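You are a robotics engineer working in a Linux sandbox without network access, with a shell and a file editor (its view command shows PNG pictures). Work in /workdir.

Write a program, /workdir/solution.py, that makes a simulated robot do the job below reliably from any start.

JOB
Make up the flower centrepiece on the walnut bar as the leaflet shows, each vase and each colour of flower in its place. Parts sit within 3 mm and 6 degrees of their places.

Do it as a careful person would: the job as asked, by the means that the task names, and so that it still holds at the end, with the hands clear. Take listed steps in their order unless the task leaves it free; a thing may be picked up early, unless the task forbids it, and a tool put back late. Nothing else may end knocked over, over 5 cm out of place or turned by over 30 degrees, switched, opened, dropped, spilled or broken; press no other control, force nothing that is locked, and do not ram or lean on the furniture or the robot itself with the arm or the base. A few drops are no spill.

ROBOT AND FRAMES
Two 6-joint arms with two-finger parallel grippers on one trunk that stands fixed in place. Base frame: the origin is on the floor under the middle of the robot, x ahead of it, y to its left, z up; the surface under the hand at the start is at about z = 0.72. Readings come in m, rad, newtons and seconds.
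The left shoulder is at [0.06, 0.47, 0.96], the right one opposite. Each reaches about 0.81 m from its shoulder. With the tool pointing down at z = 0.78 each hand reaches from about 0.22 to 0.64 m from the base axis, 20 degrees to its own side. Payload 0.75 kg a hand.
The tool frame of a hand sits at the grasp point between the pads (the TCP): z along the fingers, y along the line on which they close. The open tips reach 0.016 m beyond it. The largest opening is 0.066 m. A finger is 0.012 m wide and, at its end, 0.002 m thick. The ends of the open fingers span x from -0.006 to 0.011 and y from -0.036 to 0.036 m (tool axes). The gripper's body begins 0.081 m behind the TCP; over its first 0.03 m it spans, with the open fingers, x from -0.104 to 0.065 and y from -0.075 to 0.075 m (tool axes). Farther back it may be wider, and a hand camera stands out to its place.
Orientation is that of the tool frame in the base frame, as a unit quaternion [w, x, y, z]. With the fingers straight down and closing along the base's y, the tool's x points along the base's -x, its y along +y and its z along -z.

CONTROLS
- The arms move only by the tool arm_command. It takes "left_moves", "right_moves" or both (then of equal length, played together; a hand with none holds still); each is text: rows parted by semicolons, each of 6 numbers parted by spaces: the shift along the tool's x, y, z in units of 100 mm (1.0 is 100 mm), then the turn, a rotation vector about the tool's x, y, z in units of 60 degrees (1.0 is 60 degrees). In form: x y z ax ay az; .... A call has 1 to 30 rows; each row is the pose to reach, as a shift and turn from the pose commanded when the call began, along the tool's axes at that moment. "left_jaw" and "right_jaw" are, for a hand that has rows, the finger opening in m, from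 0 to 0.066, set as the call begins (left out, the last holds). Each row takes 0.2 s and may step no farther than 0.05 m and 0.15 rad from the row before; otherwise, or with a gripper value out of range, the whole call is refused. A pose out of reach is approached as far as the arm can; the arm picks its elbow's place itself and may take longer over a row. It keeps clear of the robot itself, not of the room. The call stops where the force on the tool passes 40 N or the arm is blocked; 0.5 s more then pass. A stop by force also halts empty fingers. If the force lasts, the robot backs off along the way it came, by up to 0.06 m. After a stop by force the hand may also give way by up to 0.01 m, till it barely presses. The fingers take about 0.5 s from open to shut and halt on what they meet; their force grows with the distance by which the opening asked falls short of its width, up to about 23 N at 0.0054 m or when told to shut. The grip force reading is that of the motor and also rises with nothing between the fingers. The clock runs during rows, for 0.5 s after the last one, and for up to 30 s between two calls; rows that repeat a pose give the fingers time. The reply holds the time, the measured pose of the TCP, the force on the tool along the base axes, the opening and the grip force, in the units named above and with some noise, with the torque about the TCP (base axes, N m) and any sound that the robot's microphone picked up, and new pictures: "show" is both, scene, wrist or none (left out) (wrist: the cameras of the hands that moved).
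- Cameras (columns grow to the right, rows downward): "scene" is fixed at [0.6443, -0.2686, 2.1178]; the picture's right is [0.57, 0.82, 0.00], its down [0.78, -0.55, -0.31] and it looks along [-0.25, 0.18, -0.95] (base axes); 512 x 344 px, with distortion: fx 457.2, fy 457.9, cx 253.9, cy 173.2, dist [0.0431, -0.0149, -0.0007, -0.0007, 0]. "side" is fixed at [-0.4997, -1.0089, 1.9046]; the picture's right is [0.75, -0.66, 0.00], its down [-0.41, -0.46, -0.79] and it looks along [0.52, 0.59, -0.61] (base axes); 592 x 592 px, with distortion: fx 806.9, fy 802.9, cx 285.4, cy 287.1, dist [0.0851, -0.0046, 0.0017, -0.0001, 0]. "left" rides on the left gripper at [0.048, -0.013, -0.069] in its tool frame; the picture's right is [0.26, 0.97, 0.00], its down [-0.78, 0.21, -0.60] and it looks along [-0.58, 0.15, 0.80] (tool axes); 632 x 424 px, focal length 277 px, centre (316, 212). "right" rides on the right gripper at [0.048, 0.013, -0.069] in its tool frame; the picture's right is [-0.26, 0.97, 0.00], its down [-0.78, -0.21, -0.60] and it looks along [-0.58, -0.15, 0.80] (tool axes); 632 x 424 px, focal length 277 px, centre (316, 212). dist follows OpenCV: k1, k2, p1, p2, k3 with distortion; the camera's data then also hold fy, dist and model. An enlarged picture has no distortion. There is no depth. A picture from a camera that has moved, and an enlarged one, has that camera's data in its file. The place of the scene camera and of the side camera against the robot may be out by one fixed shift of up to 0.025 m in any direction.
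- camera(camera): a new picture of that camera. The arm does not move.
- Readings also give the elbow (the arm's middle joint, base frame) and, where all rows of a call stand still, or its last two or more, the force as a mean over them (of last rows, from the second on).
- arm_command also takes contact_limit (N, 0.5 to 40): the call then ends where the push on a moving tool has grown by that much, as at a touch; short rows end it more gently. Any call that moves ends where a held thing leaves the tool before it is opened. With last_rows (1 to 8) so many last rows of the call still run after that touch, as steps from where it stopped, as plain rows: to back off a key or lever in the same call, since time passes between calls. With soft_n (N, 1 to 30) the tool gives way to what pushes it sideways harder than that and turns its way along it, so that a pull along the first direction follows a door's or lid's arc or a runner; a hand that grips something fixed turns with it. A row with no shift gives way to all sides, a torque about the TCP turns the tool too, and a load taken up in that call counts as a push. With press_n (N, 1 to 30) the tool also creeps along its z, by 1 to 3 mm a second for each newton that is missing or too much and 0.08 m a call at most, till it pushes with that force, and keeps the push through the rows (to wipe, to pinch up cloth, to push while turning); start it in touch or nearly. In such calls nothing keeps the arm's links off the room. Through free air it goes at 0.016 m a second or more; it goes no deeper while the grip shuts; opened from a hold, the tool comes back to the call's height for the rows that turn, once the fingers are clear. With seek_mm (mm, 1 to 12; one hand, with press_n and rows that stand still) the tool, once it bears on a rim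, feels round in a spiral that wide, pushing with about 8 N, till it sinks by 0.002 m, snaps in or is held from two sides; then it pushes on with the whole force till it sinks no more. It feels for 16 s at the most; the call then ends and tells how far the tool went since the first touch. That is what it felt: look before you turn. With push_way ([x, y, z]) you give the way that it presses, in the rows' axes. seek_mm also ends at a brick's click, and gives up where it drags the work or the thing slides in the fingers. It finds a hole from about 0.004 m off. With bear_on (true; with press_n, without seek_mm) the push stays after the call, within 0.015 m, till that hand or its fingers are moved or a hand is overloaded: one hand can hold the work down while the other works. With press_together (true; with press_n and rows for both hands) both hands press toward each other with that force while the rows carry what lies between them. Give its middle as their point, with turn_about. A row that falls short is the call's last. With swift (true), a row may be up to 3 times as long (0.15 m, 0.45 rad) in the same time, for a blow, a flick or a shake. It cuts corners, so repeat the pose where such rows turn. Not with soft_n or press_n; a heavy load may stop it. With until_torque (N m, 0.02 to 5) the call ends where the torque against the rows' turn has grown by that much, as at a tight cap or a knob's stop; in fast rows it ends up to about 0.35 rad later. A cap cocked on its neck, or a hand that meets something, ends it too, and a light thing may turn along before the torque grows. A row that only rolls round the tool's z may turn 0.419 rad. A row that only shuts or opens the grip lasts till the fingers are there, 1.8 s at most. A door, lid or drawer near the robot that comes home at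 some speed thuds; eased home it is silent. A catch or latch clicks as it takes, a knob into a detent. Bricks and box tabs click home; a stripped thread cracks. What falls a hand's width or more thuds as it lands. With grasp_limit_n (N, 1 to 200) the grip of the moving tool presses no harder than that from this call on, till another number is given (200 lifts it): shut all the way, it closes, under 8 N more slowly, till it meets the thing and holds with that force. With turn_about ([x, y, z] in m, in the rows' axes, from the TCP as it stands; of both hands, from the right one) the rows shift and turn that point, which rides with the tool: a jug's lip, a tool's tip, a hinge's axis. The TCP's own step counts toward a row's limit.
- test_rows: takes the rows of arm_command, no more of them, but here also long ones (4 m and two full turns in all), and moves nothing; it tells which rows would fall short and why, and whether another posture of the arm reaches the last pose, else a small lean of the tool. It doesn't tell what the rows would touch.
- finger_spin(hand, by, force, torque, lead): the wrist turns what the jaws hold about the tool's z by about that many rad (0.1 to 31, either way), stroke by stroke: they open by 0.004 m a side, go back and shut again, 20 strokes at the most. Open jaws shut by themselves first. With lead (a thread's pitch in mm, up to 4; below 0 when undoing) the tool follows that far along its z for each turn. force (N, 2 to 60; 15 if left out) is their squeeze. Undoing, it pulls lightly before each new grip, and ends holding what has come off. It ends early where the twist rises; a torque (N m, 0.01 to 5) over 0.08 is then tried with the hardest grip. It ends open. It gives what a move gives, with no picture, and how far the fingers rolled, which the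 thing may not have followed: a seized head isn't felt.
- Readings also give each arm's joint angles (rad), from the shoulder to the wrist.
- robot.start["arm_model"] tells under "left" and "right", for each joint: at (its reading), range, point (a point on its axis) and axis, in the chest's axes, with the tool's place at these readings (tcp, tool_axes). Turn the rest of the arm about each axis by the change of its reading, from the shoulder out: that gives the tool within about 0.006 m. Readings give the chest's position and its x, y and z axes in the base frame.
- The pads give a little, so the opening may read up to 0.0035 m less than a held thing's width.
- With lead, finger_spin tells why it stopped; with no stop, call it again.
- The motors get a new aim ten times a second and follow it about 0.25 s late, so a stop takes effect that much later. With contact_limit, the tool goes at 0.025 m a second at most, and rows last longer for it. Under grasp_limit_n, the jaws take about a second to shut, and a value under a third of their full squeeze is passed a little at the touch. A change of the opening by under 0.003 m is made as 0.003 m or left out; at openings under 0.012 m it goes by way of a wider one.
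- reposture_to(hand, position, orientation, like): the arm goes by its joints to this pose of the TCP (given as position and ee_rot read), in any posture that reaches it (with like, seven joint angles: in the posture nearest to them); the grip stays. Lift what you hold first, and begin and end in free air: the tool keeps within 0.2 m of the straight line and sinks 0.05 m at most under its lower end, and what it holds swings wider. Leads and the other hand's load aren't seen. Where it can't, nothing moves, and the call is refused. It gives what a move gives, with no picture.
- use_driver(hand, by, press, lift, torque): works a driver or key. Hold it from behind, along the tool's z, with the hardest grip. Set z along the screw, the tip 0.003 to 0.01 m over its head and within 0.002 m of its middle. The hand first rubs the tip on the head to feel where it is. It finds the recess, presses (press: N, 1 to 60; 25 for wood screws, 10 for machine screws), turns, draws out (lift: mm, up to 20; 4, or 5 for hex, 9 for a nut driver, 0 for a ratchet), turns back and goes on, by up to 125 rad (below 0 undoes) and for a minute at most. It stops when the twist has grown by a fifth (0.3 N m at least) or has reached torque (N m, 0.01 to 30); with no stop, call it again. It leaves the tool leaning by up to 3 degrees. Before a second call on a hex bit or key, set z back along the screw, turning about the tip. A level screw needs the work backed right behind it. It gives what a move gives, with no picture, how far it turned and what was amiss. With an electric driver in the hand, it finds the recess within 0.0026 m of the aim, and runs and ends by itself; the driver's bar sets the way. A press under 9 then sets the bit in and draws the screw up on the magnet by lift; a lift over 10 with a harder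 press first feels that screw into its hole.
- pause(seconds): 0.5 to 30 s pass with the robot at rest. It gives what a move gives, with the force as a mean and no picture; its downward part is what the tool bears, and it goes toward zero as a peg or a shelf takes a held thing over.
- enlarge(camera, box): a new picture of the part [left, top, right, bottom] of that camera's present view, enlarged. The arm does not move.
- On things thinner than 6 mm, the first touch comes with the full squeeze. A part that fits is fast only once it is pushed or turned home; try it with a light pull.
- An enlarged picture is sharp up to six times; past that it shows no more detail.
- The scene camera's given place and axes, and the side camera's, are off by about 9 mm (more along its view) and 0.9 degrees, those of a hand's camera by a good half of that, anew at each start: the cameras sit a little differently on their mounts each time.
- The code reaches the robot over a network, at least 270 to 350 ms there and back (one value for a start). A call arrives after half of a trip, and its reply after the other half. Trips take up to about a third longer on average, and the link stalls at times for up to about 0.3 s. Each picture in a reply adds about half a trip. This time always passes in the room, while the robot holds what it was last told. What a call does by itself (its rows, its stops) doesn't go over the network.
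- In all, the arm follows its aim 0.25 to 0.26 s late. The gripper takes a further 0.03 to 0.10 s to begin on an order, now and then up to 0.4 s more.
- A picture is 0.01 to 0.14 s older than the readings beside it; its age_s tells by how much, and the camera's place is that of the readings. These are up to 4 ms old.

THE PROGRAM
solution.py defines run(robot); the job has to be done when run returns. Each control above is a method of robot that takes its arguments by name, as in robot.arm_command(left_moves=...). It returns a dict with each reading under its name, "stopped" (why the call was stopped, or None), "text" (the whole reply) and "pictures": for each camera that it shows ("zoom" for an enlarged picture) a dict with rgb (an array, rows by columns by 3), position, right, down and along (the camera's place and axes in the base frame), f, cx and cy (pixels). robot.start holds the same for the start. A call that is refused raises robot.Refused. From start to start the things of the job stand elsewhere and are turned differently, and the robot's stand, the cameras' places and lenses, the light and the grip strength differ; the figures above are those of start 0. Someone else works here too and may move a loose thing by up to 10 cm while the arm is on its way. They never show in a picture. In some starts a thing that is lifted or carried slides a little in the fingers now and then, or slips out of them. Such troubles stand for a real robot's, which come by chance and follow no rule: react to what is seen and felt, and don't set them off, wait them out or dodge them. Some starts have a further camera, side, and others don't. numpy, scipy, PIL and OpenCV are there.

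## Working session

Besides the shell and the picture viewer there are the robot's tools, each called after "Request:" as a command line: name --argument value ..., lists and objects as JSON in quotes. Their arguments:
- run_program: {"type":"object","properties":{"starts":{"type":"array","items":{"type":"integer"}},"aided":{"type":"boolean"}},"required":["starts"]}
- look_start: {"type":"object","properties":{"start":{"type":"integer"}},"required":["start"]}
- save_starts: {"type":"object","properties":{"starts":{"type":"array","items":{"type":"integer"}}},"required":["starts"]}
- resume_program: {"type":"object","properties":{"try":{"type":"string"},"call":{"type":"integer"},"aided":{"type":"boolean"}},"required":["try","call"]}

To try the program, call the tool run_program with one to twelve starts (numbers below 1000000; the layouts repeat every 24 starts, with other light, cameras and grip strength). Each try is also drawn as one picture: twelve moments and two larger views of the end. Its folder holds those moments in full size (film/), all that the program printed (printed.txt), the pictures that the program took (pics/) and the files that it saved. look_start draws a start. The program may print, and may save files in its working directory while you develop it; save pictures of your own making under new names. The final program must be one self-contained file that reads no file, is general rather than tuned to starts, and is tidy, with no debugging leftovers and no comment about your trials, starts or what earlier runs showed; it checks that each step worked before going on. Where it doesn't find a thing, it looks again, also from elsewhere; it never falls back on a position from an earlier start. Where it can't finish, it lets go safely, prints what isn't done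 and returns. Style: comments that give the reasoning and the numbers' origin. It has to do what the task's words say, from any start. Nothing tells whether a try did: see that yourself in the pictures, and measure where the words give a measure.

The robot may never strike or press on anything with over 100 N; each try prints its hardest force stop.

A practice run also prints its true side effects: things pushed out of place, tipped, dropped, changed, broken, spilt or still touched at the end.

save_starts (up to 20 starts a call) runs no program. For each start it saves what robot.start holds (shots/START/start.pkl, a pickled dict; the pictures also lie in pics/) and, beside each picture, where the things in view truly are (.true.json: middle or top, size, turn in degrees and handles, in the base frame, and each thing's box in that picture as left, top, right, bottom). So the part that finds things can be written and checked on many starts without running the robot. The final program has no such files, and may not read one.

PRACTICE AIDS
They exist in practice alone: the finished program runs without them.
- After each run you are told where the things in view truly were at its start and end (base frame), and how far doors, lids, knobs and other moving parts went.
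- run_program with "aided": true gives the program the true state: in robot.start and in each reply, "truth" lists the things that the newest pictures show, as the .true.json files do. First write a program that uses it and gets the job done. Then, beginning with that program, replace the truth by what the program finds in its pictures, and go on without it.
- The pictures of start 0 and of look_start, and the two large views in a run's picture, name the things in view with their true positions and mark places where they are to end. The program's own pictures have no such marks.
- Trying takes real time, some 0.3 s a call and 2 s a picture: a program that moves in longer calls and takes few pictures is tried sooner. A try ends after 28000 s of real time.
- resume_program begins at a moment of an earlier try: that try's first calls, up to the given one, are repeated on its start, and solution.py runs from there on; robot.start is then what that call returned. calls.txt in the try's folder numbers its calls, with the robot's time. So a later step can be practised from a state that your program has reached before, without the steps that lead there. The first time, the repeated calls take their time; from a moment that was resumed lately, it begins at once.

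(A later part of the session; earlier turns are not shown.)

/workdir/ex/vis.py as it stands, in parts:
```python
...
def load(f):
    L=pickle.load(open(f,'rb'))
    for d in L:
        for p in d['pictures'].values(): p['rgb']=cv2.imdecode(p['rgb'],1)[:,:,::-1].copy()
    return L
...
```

```bash
cd /workdir && ls && cat src/a_head.py src/b_arm.py
```

```text
build.py
dev.py
ex
harness.py
mont.py
pics
runs
shots
solution.py
src
start0
stats.py
v
"""Make up the flower centrepiece on the walnut bar.

The leaflet's steps, in order: three tall vases, four short vases, three candle cups, three
tealights, then the red, the yellow and the white flowers.

The sockets leave half a millimetre of play, far less than the error of the arms' readings, so
the program first calibrates both arms and all cameras on the bar, whose shape is known.  Parts
are found by the scene camera, measured again by the hand that takes them, and watched from the
side by the other hand while they go in.  All lengths are in metres, all angles in radians.
"""
import copy

import cv2
import numpy as np
from scipy.spatial.transform import Rotation

UP = np.array([0.0, 0.0, 1.0])
TABLE = 0.72  # the calibration ties the world frame to the table top at this height


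class Setback(Exception):
    """A step did not work out; the job looks at the table again and makes a new plan."""


def unit(v):
    return v / np.maximum(np.linalg.norm(v, axis=-1, keepdims=True), 1e-12)


def norm(v):
    return np.linalg.norm(v, axis=-1)


def turn(axis, angle):
    """Rotation matrices about coordinate axis 0, 1 or 2, for one angle or an array of them."""
    angle = np.asarray(angle, float)
    i, j = (axis + 1) % 3, (axis + 2) % 3
    m = np.zeros(angle.shape + (3, 3))
    m[..., axis, axis] = 1
    m[..., i, i] = m[..., j, j] = np.cos(angle)
    m[..., j, i] = np.sin(angle)
    m[..., i, j] = -m[..., j, i]
    return m


def from_rotvec(v):
    return cv2.Rodrigues(np.asarray(v, float))[0]


def to_rotvec(m):
    return Rotation.from_matrix(m).as_rotvec()


def frame_about(axis):
    """A right-handed frame whose z is the given axis; the identity for an upright one."""
    swing = np.cross(UP, axis)
    if norm(swing) < 1e-9:
        return np.eye(3) if axis[2] > 0 else turn(0, np.pi)
    return from_rotvec(unit(swing) * np.arctan2(norm(swing), axis[2]))


def angle_between(a, b):
    return np.arccos(np.clip(np.sum(unit(a) * unit(b), -1), -1, 1))


def tool_axes(heading, pitch):
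    """Fingers down, then raised by pitch toward the heading; the hand's camera is underneath."""
    return turn(2, heading) @ turn(1, np.pi - np.asarray(pitch))


def grid(*axes):
    """All combinations of the given values, one to a row."""
    return np.stack(np.meshgrid(*axes, indexing="ij"), -1).reshape(-1, len(axes))


def ring(count):
    a = (np.arange(count) + 0.3) * 2 * np.pi / count
    return np.stack([np.cos(a), np.sin(a), 0 * a], 1)


# ---------------------------------------------------------------------------------- the arms

# Link lengths as robot.start["arm_model"] gives them; the upper arm is cranked by 0.05955.
UPPER, CRANK = np.hypot(0.3, 0.05955), np.arctan2(0.05955, 0.3)
FOREARM, HAND = 0.3, 0.19974
# The joint ranges used: inside the arm's own, and away from the two singular postures
# (elbow stretched at CRANK, wrist straight at 0), where the controller would swing.
JOINT_LOW = np.array([-2.0, -1.5, 0.46, -2.75, 0.24, -2.85])
JOINT_HIGH = np.array([2.0, 1.17, 2.95, 2.75, 2.08, 2.85])
# Half the dead band that friction gives each joint, measured by moving it to and fro.
FRICTION = np.array([0.0045, 0.010, 0.007, 0.005, 0.003, 0.004])
JAW_MAX = 0.066
# Spread expected of: six joint zeros, the shoulder's place, the camera's place and its aim.
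CALIBRATION_SPREAD = np.array([0.012] * 3 + [0.05] * 3 + [0.004] * 3 + [0.006] * 3 + [0.01] * 3)


def links(q):
    """Elbow, wrist and TCP (from the shoulder) and the tool's axes, for one or many postures."""
    waist = turn(2, q[..., 0])
    elbow = (waist @ turn(1, q[..., 1] + CRANK))[..., 2] * UPPER
    forearm = waist @ turn(1, q[..., 1] + q[..., 2])
    wrist = elbow + forearm[..., 2] * FOREARM
    axes = forearm @ turn(2, q[..., 3]) @ turn(1, q[..., 4]) @ turn(2, q[..., 5])
    return elbow, wrist, wrist + axes[..., 2] * HAND, axes


def reach_to(wrist):
    """The first three joints that put the wrist there, elbow up; stretched if it is too far."""
    out = np.hypot(wrist[..., 0], wrist[..., 1])
    cos = np.clip((np.sum(wrist ** 2, -1) - UPPER ** 2 - FOREARM ** 2) / (2 * UPPER * FOREARM), -1, 1)
    bend = np.arccos(cos)
    lean = np.arctan2(out, wrist[..., 2]) - np.arctan2(FOREARM * np.sin(bend), UPPER + FOREARM * cos)
    return np.stack([np.arctan2(wrist[..., 1], wrist[..., 0]), lean - CRANK, bend + CRANK], -1)


class Arm:
    """One arm.  Poses and postures here are true ones: the readings plus the calibration."""

    def __init__(self, robot, side):
        self.robot, self.side = robot, side
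        model = robot.start["arm_model"][side]
        self.mount = np.add(robot.start["chest position"], model["point"][1])
        self.out = 1 if side == "left" else -1  # the sign of y on this arm's side
        self.mirror = np.array([-self.out, 1, 1, -self.out, 1, -self.out], float)
        self.calibration = np.zeros(15)
        self.held = None  # the part in the fingers
        self.grip = None  # its foot and axis in tool axes
        self.read(robot.start)
        self.jaw = JAW_MAX
        self.aim = self.joints.copy()  # the joint readings last commanded
        self.sag = np.zeros(6)  # reading less aim, at the middle of the dead band
        self.side_of_band = np.zeros(6)

    def read(self, reply):
        """Take in the readings.  The joint angles are coarse, so the pose reading refines them."""
        w, x, y, z = reply[self.side + "_ee_rot"]
        axes = Rotation.from_quat([x, y, z, w]).as_matrix()
        q = np.array(reply[self.side + "_joint angles"])[[0, 1, 3, 4, 5, 6]] * self.mirror
        _, _, tcp, turned = links(q + np.vstack([np.zeros(6), 1e-5 * np.eye(6)]))
        # Errors in units of the readings' steadiness: 0.1 mm, 0.7 mrad, and 0.6 mrad a joint.
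        error = np.hstack([(tcp + self.mount - reply[self.side + "_position"]) / 1e-4,
                           to_rotvec(turned @ axes.T) / 7e-4])
        slope = (error[1:] - error[0]).T / 1e-5
        self.joints = q - np.linalg.solve(slope.T @ slope + np.eye(6) / 6e-4 ** 2, slope.T @ error[0])
        self.width = reply[self.side + "_grip_width"]

    @property
    def shoulder(self):
        return self.mount + self.calibration[6:9]

    @property
    def q(self):
        return self.joints + self.calibration[:6]

    def pose(self, q=None):
        _, _, tcp, axes = links(self.q if q is None else q)
        return tcp + self.shoulder, axes

    def solve(self, tcp, axes):
        """The posture for a pose (or for arrays of poses), with the wrist bent the usual way."""
        first = reach_to(tcp - axes[..., 2] * HAND - self.shoulder)
        m = np.swapaxes(turn(2, first[..., 0]) @ turn(1, first[..., 1] + first[..., 2]), -1, -2) @ axes
        last = [np.arctan2(m[..., 1, 2], m[..., 0, 2]), np.arccos(np.clip(m[..., 2, 2], -1, 1)),
                np.arctan2(m[..., 2, 1], -m[..., 2, 0])]
        return np.concatenate([first, np.stack(last, -1)], -1)

    def room(self, q):
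        """How far the posture is inside the ranges used; below zero it is not to be taken."""
        q = q - self.calibration[:6]
        return np.minimum(q - JOINT_LOW, JOINT_HIGH - q).min(-1)

    def settle_at(self, q):
        """Go to a posture by the one absolute command, after which the aim is known exactly."""
        self.aim = q - self.calibration[:6]
        _, _, tcp, axes = links(self.aim)
        x, y, z, w = Rotation.from_matrix(axes).as_quat()
        self.read(self.robot.reposture_to(
            hand=self.side, position=(tcp + self.mount).tolist(), orientation=[w, x, y, z],
            like=np.insert(self.aim * self.mirror, 2, 0.0).tolist()))
        self.sag = self.joints - self.aim
        self.side_of_band = np.zeros(6)

    def send(self, aims, jaw=None, **options):
        """Command joint readings, one to a row; steps too long for a row are split."""
        rows = [self.aim]
        for aim in aims:
            _, _, tcp, axes = links(np.array([rows[-1], aim]))
            count = int(max(norm(tcp[1] - tcp[0]) / 0.042, norm(to_rotvec(axes[0].T @ axes[1])) / 0.125,
                            abs(aim - rows[-1]).max() / 0.2)) + 1
            rows += list(np.linspace(rows[-1], aim, count + 1)[1:])
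        if jaw is not None:
            self.jaw = float(np.clip(jaw, 0, JAW_MAX))
            options[self.side + "_jaw"] = self.jaw
        for first in range(1, len(rows), 30):
            _, _, tcp, axes = links(np.array(rows[first - 1:first + 30]))
            moves = np.hstack([(tcp[1:] - tcp[0]) @ axes[0] / 0.1,
                               to_rotvec(axes[0].T @ axes[1:]) / (np.pi / 3)])
            options[self.side + "_moves"] = ";".join(" ".join("%.6f" % v for v in row) for row in moves)
            reply = self.robot.arm_command(**options)
            self.read(reply)
            self.aim = rows[min(first + 29, len(rows) - 1)]
            if reply["stopped"]:
                note("STOP", self.side, reply["text"])  #DBG
                self.aim = self.joints - self.sag
                self.side_of_band = np.zeros(6)
                raise Setback("the %s arm stopped: %s" % (self.side, reply["stopped"]))
        return reply

    def aims_for(self, path):
        """Aims that lead each joint by its friction, on the side to which it is moving."""
        aims, last = [], self.q
        for q in path:
            moves = abs(q - last) > 0.0008
            self.side_of_band = np.where(moves, np.sign(q - last), self.side_of_band)
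            last = np.where(moves, q, last)
            aims.append(q - self.calibration[:6] - self.sag + self.side_of_band * FRICTION)
        return aims

    def follow(self, path, learn=0.7, **options):
        """Follow postures through free air, and learn from the end how the joints sag here."""
        reply = self.send(self.aims_for(path), **options)
        self.sag = np.clip(self.sag + learn * (self.q - path[-1]), -0.05, 0.05)
        return reply

    def line(self, tcp, axes, step):
        """Postures along the straight line from the present pose, slowing down at its end."""
        here, turned = self.pose()
        swing = to_rotvec(turned.T @ axes)
        count = int(max(norm(tcp - here), 0.2 * norm(swing)) / step) + 1
        share = np.r_[np.arange(1, count) / count, 1 - 0.3 / count, 1] if count > 1 else np.ones(1)
        path = self.solve(here + share[:, None] * (tcp - here),
                          turned @ Rotation.from_rotvec(share[:, None] * swing).as_matrix())
        if self.room(path[-1]) < -0.16 or abs(np.diff(np.vstack([self.q, path]), axis=0)).max() > 0.7:
            raise Setback("the %s arm cannot follow the line" % self.side)
        return list(path)

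    def glide(self, tcp, axes, step=0.008, **options):
        return self.follow(self.line(tcp, axes, step), **options)

    def home_in(self, tcp, axes, within=0.001, point=np.zeros(3), tries=8):
        """Bring a point of the tool (given in its axes) to where it lies at this pose.

        Every joint moves in small jumps, so once the tool's direction is good to about half a
        degree the wrist joints are left at rest and the three big joints do the rest.
        """
        goal = tcp + axes @ point
        for _ in range(tries):
            here, turned = self.pose()
            aimed = norm(to_rotvec(turned.T @ axes)) < 0.013
            miss = goal - here - turned @ point
            if aimed and norm(miss * [1, 1, 0.6]) < within:
                break
            if aimed:
                near, near_axes = self.pose(self.q + 1e-4 * np.eye(6)[:3])
                slope = (near + near_axes @ point - here - turned @ point).T / 1e-4
                self.side_of_band[3:] *= 0.5
                q = self.q + np.r_[np.linalg.solve(slope.T @ slope + 0.002 * np.eye(3), slope.T @ miss), 0, 0, 0]
            else:
                q = self.solve(tcp, axes)
            self.follow([q], learn=0.6)
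        here, turned = self.pose()
        return norm(goal - here - turned @ point)

    def set_jaw(self, width, **options):
        """Open or shut on the spot; four rows cover the fingers' delay and travel."""
        return self.send([self.aim] * 4, jaw=width, **options)

    def swing(self, start, goal, rise=0.0, count=24):
        """Postures for a long move: the wrist sweeps round the shoulder, with a hump of rise."""
        share = np.linspace(0, 1, count + 1)[1:]
        share = (share ** 2 * (3 - 2 * share))[:, None]
        path = start + share * (goal - start)
        _, wrist, _, _ = links(np.array([start, goal]))
        ends = np.stack([np.hypot(wrist[:, 0], wrist[:, 1]), wrist[:, 2]], 1)
        out, height = (ends[0] + share * (ends[1] - ends[0])).T
        height = height + rise * np.sqrt(np.sin(np.pi * share[:, 0]).clip(0))
        out = np.minimum(out, np.sqrt(np.maximum(max(0.595, norm(wrist).max()) ** 2 - height ** 2, 0.01)))
        path[:, :3] = reach_to(np.stack([out * np.cos(path[:, 0]), out * np.sin(path[:, 0]), height], 1))
        return path

    def parked(self):
        """Folded beside the shoulder, out of the scene camera's way and the other arm's."""
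        return self.solve(self.mount + [0.17, 0.02 * self.out, 0.14], tool_axes(0.1 * self.out, 0.1))
```

```bash
cd /workdir && cat src/c_view.py src/d_things.py build.py harness.py dev.py mont.py
```

```text
# --------------------------------------------------------------------- pictures and edge fits

class View:
    """A picture with its camera.  For a hand's camera, arm and joints tell where it was."""

    def __init__(self, picture, arm=None):
        self.rgb = np.asarray(picture["rgb"])
        self.eye = np.array(picture["position"], float)
        u, _, vt = np.linalg.svd(np.array([picture["right"], picture["down"], picture["along"]]).T)
        self.axes = u @ vt
        self.focal = np.array([picture["f"], picture.get("fy", picture["f"])], float)
        self.centre = np.array([picture["cx"], picture["cy"]]) - 0.5  # pixel centres are whole
        self.lens = picture.get("dist")
        self.smooth = cv2.GaussianBlur(self.rgb.astype(np.float32), (0, 0), 0.7)
        self.arm = arm
        if arm:
            self.joints = arm.joints.copy()
            _, _, tcp, axes = links(self.joints)
            self.on_tool = axes.T @ (self.eye - tcp - arm.mount), axes.T @ self.axes
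            self.eye, self.axes = self.placed(arm.calibration)

    def placed(self, calibration):
        _, _, tcp, axes = links(self.joints + calibration[:6])
        eye = self.arm.mount + calibration[6:9] + tcp + axes @ (self.on_tool[0] + calibration[9:12])
        return eye, axes @ from_rotvec(calibration[12:]) @ self.on_tool[1]

    def at(self, eye, axes):
        other = copy.copy(self)
        other.eye, other.axes = eye, axes
        return other

    def nudged(self, x):
        return self.at(self.eye + x[:3], from_rotvec(x[3:6]) @ self.axes)

    def project(self, points):
        d = (points - self.eye) @ self.axes
        p = d[..., :2] / np.maximum(d[..., 2:], 1e-3)
        if self.lens is not None:
            k1, k2, p1, p2 = self.lens[:4]
            r2 = np.minimum(np.sum(p ** 2, -1, keepdims=True), 2.0)
            p = p * (1 + k1 * r2 + k2 * r2 ** 2 + 2 * (p @ [p2, p1])[..., None]) + r2 * [p2, p1]
        return p * self.focal + self.centre

    def inside(self, pixels, border=3):
        return np.all((pixels > border) & (pixels < np.array(self.rgb.shape[1::-1]) - 1 - border), -1)

    def scale(self, point):
        """Pixels to a metre at that point."""
        return self.focal[0] / max((point - self.eye) @ self.axes[:, 2], 0.03)

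    def plan(self, xs, ys, z, image=None):
        """The picture as seen from above on the level z; rows run along xs, columns along ys."""
        pixels = self.project(grid(xs, ys, [z])).reshape(len(xs), len(ys), 2)
        return sample(self.smooth if image is None else image, pixels), self.inside(pixels, 1)


def sample(image, pixels):
    """Interpolated values at an array of pixels of any shape."""
    flat = pixels.reshape(-1, 2).astype(np.float32)
    padded = np.vstack([flat, np.zeros((-len(flat) % 1024, 2), np.float32)]).reshape(-1, 1024, 2)
    values = cv2.remap(image, padded, None, cv2.INTER_LINEAR, borderMode=cv2.BORDER_REPLICATE)
    return values.reshape((-1,) + image.shape[2:])[:len(flat)].reshape(pixels.shape[:-1] + image.shape[2:])


class Outline:
    """Points on a thing's edges.  At each: the edge's direction, the way out of the thing,
    whether the picture gets lighter (+1) or darker (-1) that way or either (0), and whether
    the edge faces the camera."""

    def __init__(self, pieces):
        columns = zip(*[(p, np.broadcast_to(t, p.shape), np.broadcast_to(o, p.shape),
                         np.broadcast_to(s, len(p)), np.broadcast_to(f, len(p))) for p, t, o, s, f in pieces])
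        self.points, self.along, self.out, self.step, self.facing = map(np.concatenate, columns)

    def in_picture(self, view):
        pixels = view.project(self.points)
        across = unit((view.project(self.points + 1e-4 * self.along) - pixels)[:, ::-1] * [1, -1])
        outward = np.sum((view.project(self.points + 1e-4 * self.out) - pixels) * across, 1)
        return pixels, across * np.where(outward < 0, -1, 1)[:, None]


def find_edges(view, pixels, across, step, reach):
    """The best colour edge within reach pixels of each point, and whether there is one."""
    s = np.arange(-reach - 1.5, reach + 1.51, 0.5)
    line = pixels[:, None] + across[:, None] * s[:, None]
    side = across[:, None, ::-1] * [1, -1]
    profile = np.mean([sample(view.smooth, line + k * side) for k in (-1.5, 0, 1.5)], 0)
    change = profile[:, 2:] - profile[:, :-2]
    strength = norm(change) * (step[:, None] * change.sum(2) >= 0)
    left, middle, right = strength[:, :-2], strength[:, 1:-1], strength[:, 2:]
    s = s[2:-2]
    score = np.sqrt(middle) * (middle > left) * (middle >= right) * np.exp(-0.5 * (s / reach) ** 2)
    best = (np.arange(len(pixels)), score.argmax(1))
    a, b, c = left[best], middle[best], right[best]
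    shift = s[best[1]] + np.clip(0.25 * (a - c) / np.minimum(a - 2 * b + c, -1e-6), -0.5, 0.5)
    return pixels + across * shift[:, None], (score[best] > 0) & (b > 2.5)  # grain stays below 2.5


class Sight:
    """One thing in one picture, as a function of the unknowns with the given indices.

    model(x) gives the view and the thing; hidden(points) tells which points are covered.
    """

    def __init__(self, model, unknowns, hidden=None):
        self.model, self.unknowns, self.hidden = model, list(unknowns), hidden
        self.seen = None

    def match(self, x, reach):
        view, thing = self.model(x)
        outline = thing.outline(view.eye)
        pixels, across = outline.in_picture(view)
        if self.seen is None or self.hidden is None:
            self.seen = ~self.hidden(outline.points) if self.hidden else np.ones(len(pixels), bool)
        self.shown = self.seen & outline.facing & view.inside(pixels)
        edges, found = find_edges(view, pixels, across, outline.step, reach)
        self.used = self.shown & found
        self.edges, self.across = edges[self.used], across[self.used]

    def misses(self, x):
        view, thing = self.model(x)
        return np.sum((view.project(thing.outline(view.eye).points[self.used]) - self.edges) * self.across, 1)

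    def agreement(self, x):
        """How many of the points in sight have an edge within a pixel, and how many there are."""
        return int(np.sum(abs(self.misses(x)) < 1.0)), int(self.shown.sum())


def fit(sights, x, spread, reaches=(6, 4, 3, 2, 2), mean=0.0):
    """Pull outlines onto the pictures' edges (robust Gauss-Newton, with a prior about mean).

    Neighbouring points share their errors, so each counts as if good to only one pixel.
    Returns the unknowns and their covariance.
    """
    x, spread = np.array(x, float), np.asarray(spread, float)
    for reach in reaches:
        linear = []
        for sight in sights:
            if reach:
                sight.match(x, reach)
            miss = sight.misses(x)
            slope = np.zeros((len(miss), len(x)))
            for i in sight.unknowns:
                slope[:, i] = (sight.misses(x + 1e-5 * (np.arange(len(x)) == i)) - miss) / 1e-5
            linear.append((miss, slope))
        miss, slope = map(np.concatenate, zip(*linear))
        step = np.zeros(len(x))
        for softness in (0.5, 0.35, 0.25, 0.25):
            weight = 1 / (1 + ((miss + slope @ step) / (softness * (reach or 2))) ** 2)
            information = slope.T @ (slope * weight[:, None]) + np.diag(spread ** -2)
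            step = -np.linalg.solve(information, slope.T @ (weight * miss) + (x - mean) / spread ** 2)
        x += step
    return x, np.linalg.inv(information)


# ---------------------------------------------------------------------------------- the things

# The bar, measured in enlarged pictures.  Its x runs from the leaflet's left to its right, its
# y away from the robot: seven vase sockets at the back, three cup sockets in front.
BAR_HALF = np.array([0.185, 0.060, 0.015])
BAR_TOP = TABLE + 0.030
SOCKETS = np.array([[0.052 * k, 0.028, 0] for k in range(-3, 4)] + [[0.104 * k, -0.026, 0] for k in (-1, 0, 1)])
SOCKET_RADII = [0.0134] * 7 + [0.0234] * 3


def box_distance(points, middle, axes, half):
    d = abs((points - middle) @ axes) - half
    return norm(np.maximum(d, 0)) + np.minimum(d.max(-1), 0)


class Bar:
    def __init__(self, x, y, yaw):
        self.place = np.array([x, y, yaw], float)
        self.axes = turn(2, yaw)
        self.top = np.array([x, y, BAR_TOP])
        self.filled = ()  # sockets with a part in them, whose rims say nothing

    def moved(self, x):
        other = Bar(*(self.place + x))
        other.filled = self.filled
        return other

    def socket(self, index):
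        return self.top + self.axes @ SOCKETS[index]

    def outline(self, eye):
        pieces = []
        for index, radius in enumerate(SOCKET_RADII):
            out = ring(28 if index < 7 else 40) @ self.axes.T
            pieces.append((self.socket(index) + radius * out, out[:, [1, 0, 2]] * [-1, 1, 0], out,
                           1, index not in self.filled))
        for i, count in ((0, 22), (1, 64)):
            along = self.axes[:, 1 - i]
            run = np.linspace(-0.96, 0.96, count)[:, None] * BAR_HALF[1 - i] * along
            for out in (self.axes[:, i], -self.axes[:, i]):
                middle = self.top + BAR_HALF[i] * out
                # Where the side is in view the edge lies between two faces of walnut;
                # elsewhere the lighter table begins there.
                pieces.append((middle + run, along, out, int((eye - middle) @ out < 0), True))
        return Outline(pieces)

    def distance(self, points):
        return box_distance(points, self.top - BAR_HALF[2] * UP, self.axes, BAR_HALF)

    def probes(self, gap):
        """Pairs of points astride the edges, the first of each on the lighter side."""
        outline = self.outline(self.top + UP)
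        keep = np.repeat([i not in self.filled for i in range(11)], [28] * 7 + [40] * 3 + [172])
        points, out = outline.points[keep][::2], outline.out[keep][::2]
        return points + gap * out, points - gap * out


def lightness(view, blur):
    return np.log(cv2.GaussianBlur(view.rgb[..., 1].astype(np.float32), (0, 0), blur) + 10)


def spot_bar(view, filled=()):
    """Search the whole table for the bar: dark sockets in a slab that is darker than the table."""
    xs, ys = np.arange(0.15, 0.95, 0.002), np.arange(-0.6, 0.6, 0.002)
    picture, _ = view.plan(xs, ys, BAR_TOP, lightness(view, 0.7))
    slopes = [cv2.Sobel(picture, cv2.CV_32F, *order) / 8 for order in ((0, 1), (1, 0))]
    size = np.hypot(*slopes) + 0.03  # edges count by their direction, hardly by their contrast
    best = (-1.0, None)
    for yaw in np.radians(np.arange(-130, -49, 2)):
        bar = Bar(0, 0, yaw)
        outline = bar.outline(UP * 2)
        keep = outline.facing & np.repeat([i not in filled for i in range(11)], [28] * 7 + [40] * 3 + [172])
        cells = np.round(outline.points[keep, :2] / 0.002).astype(int) + 100
        score = 0
        for i in (0, 1):
            kernel = np.zeros((201, 201), np.float32)
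            np.add.at(kernel, tuple(cells.T), outline.out[keep, i] / keep.sum())
            score = score + cv2.filter2D(slopes[i] / size, -1, kernel, borderType=cv2.BORDER_CONSTANT)
        row, column = np.unravel_index(score.argmax(), score.shape)
        if score.max() > best[0]:
            best = (score.max(), Bar(xs[row], ys[column], yaw))
    note("spot_bar", best[0], best[1].place)  #DBG
    best[1].filled = filled
    return best[1] if best[0] > 0.25 else None


def first_aim(view, bar, hidden):
    """A rough camera correction for an uncalibrated hand: slide the bar's pattern over the picture.

    The range covers 6 degrees of wrist error together with the scene camera's 35 mm.
    """
    picture = lightness(view, 1.5)
    light, dark = bar.probes(0.004)
    shifts = grid(*[np.arange(-72, 73, 3)] * 2)[:, None]
    open_air = (~hidden).astype(np.float32)
    best = (-np.inf,)
    for rise, roll in grid([-0.03, -0.015, 0, 0.015, 0.03], np.radians(np.arange(-8, 9, 2))):
        trial = view.nudged(np.r_[0, 0, rise, 0, 0, roll])
        a, b = trial.project(light) + shifts, trial.project(dark) + shifts
        contrast = np.clip(sample(picture, a) - sample(picture, b), -0.25, 0.25)
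        score = np.sum(contrast * sample(open_air, b) * view.inside(b), 1)
        if score.max() > best[0]:
            best = (score.max(), trial.project(dark) + shifts[score.argmax()])
    x, keep = np.zeros(6), view.inside(best[1])
    for _ in range(4):
        trials = [view.nudged(x + d).project(dark[keep]).ravel() for d in np.vstack([np.zeros(6), 1e-5 * np.eye(6)])]
        slope = (np.array(trials[1:]) - trials[0]).T / 1e-5
        hold = np.diag([1e5] * 3 + [1e3] * 3)
        x += np.linalg.solve(slope.T @ slope + hold, slope.T @ (best[1][keep].ravel() - trials[0]) - hold @ x)
    return x
import glob,sys,re
src=''.join(open(f).read() for f in sorted(glob.glob('/workdir/src/[a-y]_*.py')))
mode=sys.argv[1] if len(sys.argv)>1 else 'dev'
if mode=='final':
    src=''.join(l for l in src.splitlines(True) if not l.rstrip().endswith('#DBG'))
else:
    if len(sys.argv)>2: src+=open(sys.argv[2]).read()
    src+=open('/workdir/harness.py').read()
compile(src,'solution.py','exec')
open('/workdir/solution.py','w').write(src); print(len(src.splitlines()),'lines')


# ---- development harness (not part of the final program) ----
import pickle as _pk, time as _tm, traceback as _tb
np.set_printoptions(precision=4, suppress=True, linewidth=200)
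_S = {'n': 0, 'f': None, 't': 0}
def note(*a):
    s = '[%d %.0fs] ' % (_S['n'], _S['t']) + ' '.join(('%.4f' % x if isinstance(x, float) else str(x)) for x in a)
    if _S['f']: _S['f'].write(s + '\n'); _S['f'].flush()
    else: print(s)
def _pack(r):
    d = dict(r); d['pictures'] = {c: dict(p, rgb=cv2.imencode('.png', np.asarray(p['rgb']), [cv2.IMWRITE_PNG_COMPRESSION, 1])[1]) for c, p in (r.get('pictures') or {}).items()}
    return d
class _Logged:
    def __init__(s, robot):
        s.r = robot; s.start = robot.start; s.Refused = robot.Refused; s.f = open('log.pkl', 'wb'); _pk.dump(('start', {}, _pack(s.start)), s.f)
    def __getattr__(s, name):
        def call(**k):
            _S['n'] += 1
            try: r = getattr(s.r, name)(**k)
            except s.Refused as e:
                _pk.dump((name, k, {'refused': str(e)}), s.f); s.f.flush(); note('REFUSED', name, e); raise
            _S['t'] = r.get('time', _S['t']); _pk.dump((name, k, _pack(r)), s.f); s.f.flush(); return r
        return call
_run = run
def run(robot):
    _S['f'] = open('notes.txt', 'w'); t0 = _tm.time()
    try: _run(_Logged(robot))
    except Exception:
        note(_tb.format_exc()); print('CRASH', _tb.format_exc()[-300:])
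    note('END real %.0f s cpu %.0f s' % (_tm.time() - t0, _tm.process_time()))
"""offline helpers: S=code() current sources; log(run); replay(run, upto)"""
import glob,pickle,cv2,numpy as np,types,sys,os
from mont import mont
def code(path=None,extra=None):
    src=open(path).read() if path else ''.join(open(f).read() for f in sorted(glob.glob('/workdir/src/[a-y]_*.py')))+(open(extra).read() if extra else '')+open('/workdir/harness.py').read()
    m=types.ModuleType('sol'); sys.modules['sol']=m; open('/tmp/sol_%d.py'%os.getpid(),'w').write(src); exec(compile(src,'/tmp/sol_%d.py'%os.getpid(),'exec'),m.__dict__); return m
def rundir(r): return sorted(glob.glob(f'/workdir/runs/*{r}'))[-1]
def log(r):
    out=[]; f=open(rundir(r)+'/log.pkl','rb')
    while True:
        try: out.append(pickle.load(f))
        except Exception: return out
def unpack(r):
    d=dict(r); d['pictures']={c:dict(p,rgb=cv2.imdecode(p['rgb'],1)) for c,p in r.get('pictures',{}).items()}; return d
class Halt(BaseException): pass
class Replay:
    class Refused(Exception): pass
    def __init__(s,L,S,upto=10**9): s.L=L; s.i=0; s.start=unpack(L[0][2]); s.upto=upto; s.S=S
    def __getattr__(s,name):
        def call(**k):
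            if s.i>=s.upto or s.i+1>=len(s.L): raise Halt()
            s.i+=1; n,a,r=s.L[s.i]; s.S._S['n']=s.i
            if n!=name: print('DIVERGED at',s.i,n,name); raise Halt()
            if 'refused' in r: raise s.Refused(r['refused'])
            return unpack(r)
        return call
def save(ims,cols,w=None,f='/workdir/v/m.png',labels=None):
    cv2.imwrite(f,mont([np.ascontiguousarray(np.clip(i,0,255).astype(np.uint8)[:,:,::-1]) for i in ims],cols,w,labels))
def draw(sight,x,im=None,k=1):
    view,thing=sight.model(x); im=cv2.resize(view.rgb,None,fx=k,fy=k,interpolation=cv2.INTER_CUBIC) if im is None else im
    px=view.project(thing.outline(view.eye).points); good=np.zeros(len(px),bool); good[np.where(sight.used)[0][abs(sight.misses(x))<1]]=True
    for p,g in zip(px[sight.shown],good[sight.shown]): cv2.circle(im,tuple(np.round((p+.5)*k-.5).astype(int)),1,(0,255,0) if g else (255,0,255),-1)
    return im
import sys, cv2, numpy as np
def mont(ims, cols, w=None, labels=None):
    if w is None: w=max(i.shape[1] for i in ims)
    out=[]
    for k,i in enumerate(ims):
        s=w/i.shape[1]
        i=cv2.resize(i,(w,int(i.shape[0]*s)),interpolation=cv2.INTER_AREA if s<1 else cv2.INTER_CUBIC)
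        if labels: cv2.putText(i,str(labels[k]),(5,18),0,0.6,(0,0,255),2)
        out.append(i)
    h=max(i.shape[0] for i in out)
    rows=(len(out)+cols-1)//cols
    M=np.zeros((rows*h,cols*w,3),np.uint8)
    for k,i in enumerate(out):
        M[k//cols*h:k//cols*h+i.shape[0],k%cols*w:k%cols*w+w]=i
    return M
if __name__=='__main__':
    out,cols,w=sys.argv[1],int(sys.argv[2]),int(sys.argv[3])
    fs=sys.argv[4:]
    cv2.imwrite(out,mont([cv2.imread(f) for f in fs],cols,w,[f.replace('pics/','').replace('.png','')[-28:] for f in fs]))
```

```bash
cd /workdir && ls shots/0 shots/0/pics start0 start0/pics runs runs/009* ex v | head -150; python3 mont.py v/m.png 3 512 $(for i in 0 1 2 3 4 5; do ls shots/$i/pics/*scene.png; done)
```

```text
ex:
a1.py
a2.py
a3.py
a4.py
a5.py
a6.py
base.py
e1.py
e2.py
e3.py
vis.py

runs:
003_start9
004_start9
005_start33
006_start23
006_start8
007_start8
008_start1
008_start22
008_start7
008_start9
009_start1
009_start22
009_start7

runs/009_start1:
calls.txt
film
film.png
log.pkl
pics
printed.txt
solution.py

runs/009_start22:
calls.txt
film
film.png
log.pkl
pics
printed.txt
solution.py

runs/009_start7:
calls.txt
film
film.png
log.pkl
pics
printed.txt
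solution.py

shots/0:
pics
start.pkl

shots/0/pics:
000_left.json
000_left.png
000_left.true.json
000_right.json
000_right.png
000_right.true.json
000_scene.json
000_scene.png
000_scene.true.json
000_side.json
000_side.png
000_side.true.json

start0:
pics

start0/pics:
000_left.json
000_left.png
000_right.json
000_right.png
000_scene.json
000_scene.png
000_side.json
000_side.png

v:
006_start23.pkl
006_start8.pkl
m.png
m1.png
```

View /workdir/v/m.png

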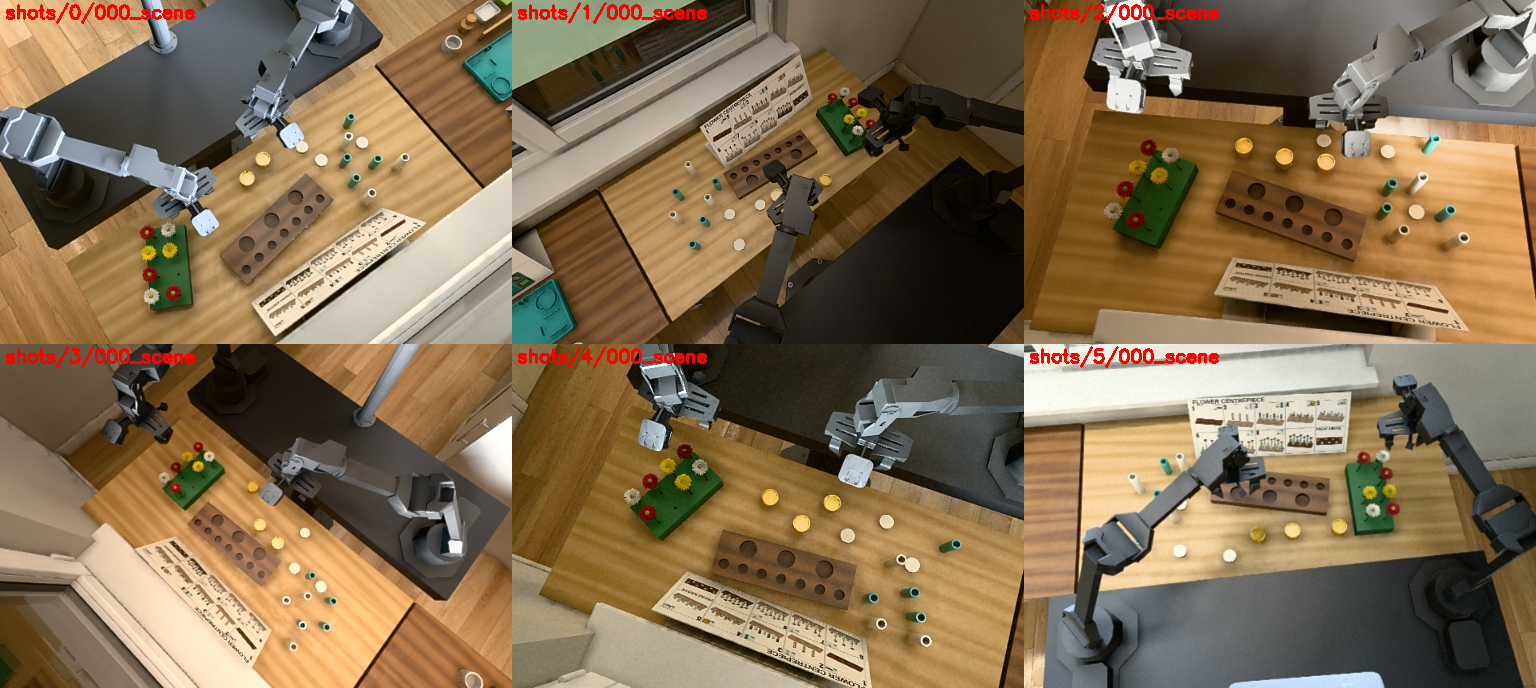

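```bash
cd /workdir && python3 - <<'E'
import json
d=json.load(open('shots/0/pics/000_scene.true.json'))
print(json.dumps(d)[:2500])
E
cat ex/e3.py | head -80; ls runs/009_start1/pics | head -50; ls runs/008_start9/pics | head -40
```

```text
{"time_s": 0.0, "things": [{"name": "walnut bar", "centre": [0.481, -0.035, 0.735], "size": [0.37, 0.12, 0.03], "yaw": -81.0, "tilt": 0, "foot_top_z": [0.72, 0.75], "box": [219, 173, 333, 285]}, {"name": "short bud vase", "centre": [0.491, 0.335, 0.757], "size": [0.026, 0.026, 0.075], "yaw": -72.0, "tilt": 0, "foot_top_z": [0.72, 0.795], "box": [368, 155, 382, 170]}, {"name": "chrysanthemum", "centre": [0.382, -0.33, 0.795], "size": [0.042, 0.042, 0.134], "yaw": -117.0, "tilt": 3, "foot_top_z": [0.727, 0.864], "box": [162, 242, 178, 259]}, {"name": "tall bud vase", "centre": [0.538, 0.391, 0.772], "size": [0.026, 0.026, 0.105], "yaw": -85.0, "tilt": 0, "foot_top_z": [0.72, 0.825], "box": [391, 153, 409, 172]}, {"name": "chrysanthemum", "centre": [0.407, -0.408, 0.795], "size": [0.042, 0.042, 0.134], "yaw": -117.0, "tilt": 3, "foot_top_z": [0.727, 0.864], "box": [142, 267, 160, 283]}, {"name": "short bud vase", "centre": [0.333, 0.355, 0.757], "size": [0.026, 0.026, 0.075], "yaw": -91.0, "tilt": 0, "foot_top_z": [0.72, 0.795], "box": [342, 113, 355, 130]}, {"name": "chrysanthemum", "centre": [0.331, -0.305, 0.795], "size": [0.042, 0.042, 0.134], "yaw": -117.0, "tilt": 3, "foot_top_z": [0.727, 0.864], "box": [161, 222, 176, 237]}, {"name": "tall bud vase", "centre": [0.388, 0.294, 0.772], "size": [0.026, 0.026, 0.105], "yaw": -97.0, "tilt": 0, "foot_top_z": [0.72, 0.825], "box": [338, 132, 353, 152]}, {"name": "chrysanthemum", "centre": [0.305, -0.356, 0.795], "size": [0.042, 0.042, 0.134], "yaw": -117.0, "tilt": 3, "foot_top_z": [0.727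, 0.864], "box": [140, 225, 157, 241]}, {"name": "short bud vase", "centre": [0.434, 0.26, 0.757], "size": [0.026, 0.026, 0.075], "yaw": -94.0, "tilt": 0, "foot_top_z": [0.72, 0.795], "box": [339, 153, 351, 169]}, {"name": "chrysanthemum", "centre": [0.458, -0.434, 0.795], "size": [0.042, 0.042, 0.134], "yaw": -117.0, "tilt": 3, "foot_top_z": [0.727, 0.864], "box": [143, 288, 161, 305]}, {"name": "tall bud vase", "centre": [0.568, 0.239, 0.772], "size": [0.026, 0.026, 0.105], "yaw": -112.0, "tilt": 0, "foot_top_z": [0.72, 0.825], "box": [360, 188, 376, 206]}, {"name": "chrysanthemum", "centre": [0.484, -0.382, 0.795], "size": [0.042, 0.042, 0.134], "yaw": -117.0, "tilt": 3, "foot_top_z": [0.727, 0.864], "box": [165, 284, 182, 301]}, {"name": "short bud vase", "centre": [0.502, 0.242, 0.757], "size": [0.026, 0.026, 0.075], "yaw": -63.0, "tilt": 0, "foot_top_z": [0.72, 0.795], "box": [347, 174, 361, 188]}, {"name": "chrysanthemu
def run(robot):
    b=Bot(robot); t0=time.time(); rng=np.random.default_rng(2)
    park={'left':([.25,.47,1.08],ori(0,10)),'right':([.25,-.47,1.08],ori(0,10))}
    for h in SH: b.go(h,*park[h])
    for h,sg in (('left',1),('right',-1)):
        n=0
        while n<10:
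            az=-sg*rng.uniform(.5,1); rad=rng.uniform(.3,.76); p=SH[h]+[rad*np.cos(az),rad*np.sin(az),rng.uniform(-.02,.0)]
            q=ik(h,p,ori(np.degrees(az)+rng.uniform(-50,50),rng.uniform(0,60)))
            if q is None or q[2]<.65 or q[4]<.35 or abs(q[3])>2.4 or abs(q[5])>2.6 or q[2]>2.7 or p[0]>.52: continue
            n+=1; b.go(h,*fk(h,q),tag='at')
            s=rng.choice([-1,1],6); s[2]=-s[1]
            for sgn in (1,-1):
                b.rows(h,[fk(h,q+sgn*s*a) for a in (-.02*(sgn<0),0,.015,.03,.035,.04)],tag='edge')
                b.rows(h,[fk(h,q+sgn*s*a) for a in (.045,)],tag='edge2')
            if n==3:
                for k in range(1,25): b.rows(h,[fk(h,q-s*(.045+.0005*k))],tag='fine')
        b.go(h,*park[h])
    b.save()
000_left.json
000_left.png
000_right.json
000_right.png
000_scene.json
000_scene.png
000_side.json
000_side.png
000_left.json
000_left.png
000_right.json
000_right.png
000_scene.json
000_scene.png
000_side.json
000_side.png
```

```bash
cd /workdir && for r in 003_start9 004_start9 005_start33 007_start8; do echo $r; ls runs/$r runs/$r/pics | tr '\n' ' ' | cut -c1-900; echo; done
```

```text
003_start9
runs/003_start9: calls.txt film film.png pics printed.txt solution.py  runs/003_start9/pics: 000_left.json 000_left.png 000_right.json 000_right.png 000_scene.json 000_scene.png 000_side.json 000_side.png 001_left.json 001_left.png 002_left.json 002_left.png 003_zoom.json 003_zoom.png 004_zoom.json 004_zoom.png 005_zoom.json 005_zoom.png 006_zoom.json 006_zoom.png 

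004_start9
runs/004_start9: calls.txt film film.png pics printed.txt solution.py  runs/004_start9/pics: 000_left.json 000_left.png 000_right.json 000_right.png 000_scene.json 000_scene.png 000_side.json 000_side.png 002_left.json 002_left.png 003_zoom.json 003_zoom.png 005_zoom.json 005_zoom.png 006_left.json 006_left.png 007_zoom.json 007_zoom.png 008_zoom.json 008_zoom.png 009_left.json 009_left.png 011_zoom.json 011_zoom.png 012_zoom.json 012_zoom.png 

005_start33
runs/005_start33: calls.txt film film.png pics printed.txt solution.py  runs/005_start33/pics: 000_left.json 000_left.png 000_right.json 000_right.png 000_scene.json 000_scene.png 000_side.json 000_side.png 003_right.json 003_right.png 005_zoom.json 005_zoom.png 006_right.json 006_right.png 007_right.json 007_right.png 008_right.json 008_right.png 011_left.json 011_left.png 012_zoom.json 012_zoom.png 014_zoom.json 014_zoom.png 015_left.json 015_left.png 016_zoom.json 016_zoom.png 018_left.json 018_left.png 020_zoom.json 020_zoom.png 

007_start8
runs/007_start8: calls.txt film film.png log.pkl pics printed.txt solution.py  runs/007_start8/pics: 000_left.json 000_left.png 000_right.json 000_right.png 000_scene.json 000_scene.png 000_side.json 000_side.png 006_zoom.json 006_zoom.png 008_zoom.json 008_zoom.png 011_zoom.json 011_zoom.png 014_zoom.json 014_zoom.png 016_zoom.json 016_zoom.png 019_zoom.json 019_zoom.png 
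```

```bash
cd /workdir/runs/005_start33/pics && python3 ../../../mont.py ../../../v/m.png 3 560 003_right.png 005_zoom.png 007_right.png 012_zoom.png 014_zoom.png 016_zoom.png
```

```text
(no output)
```

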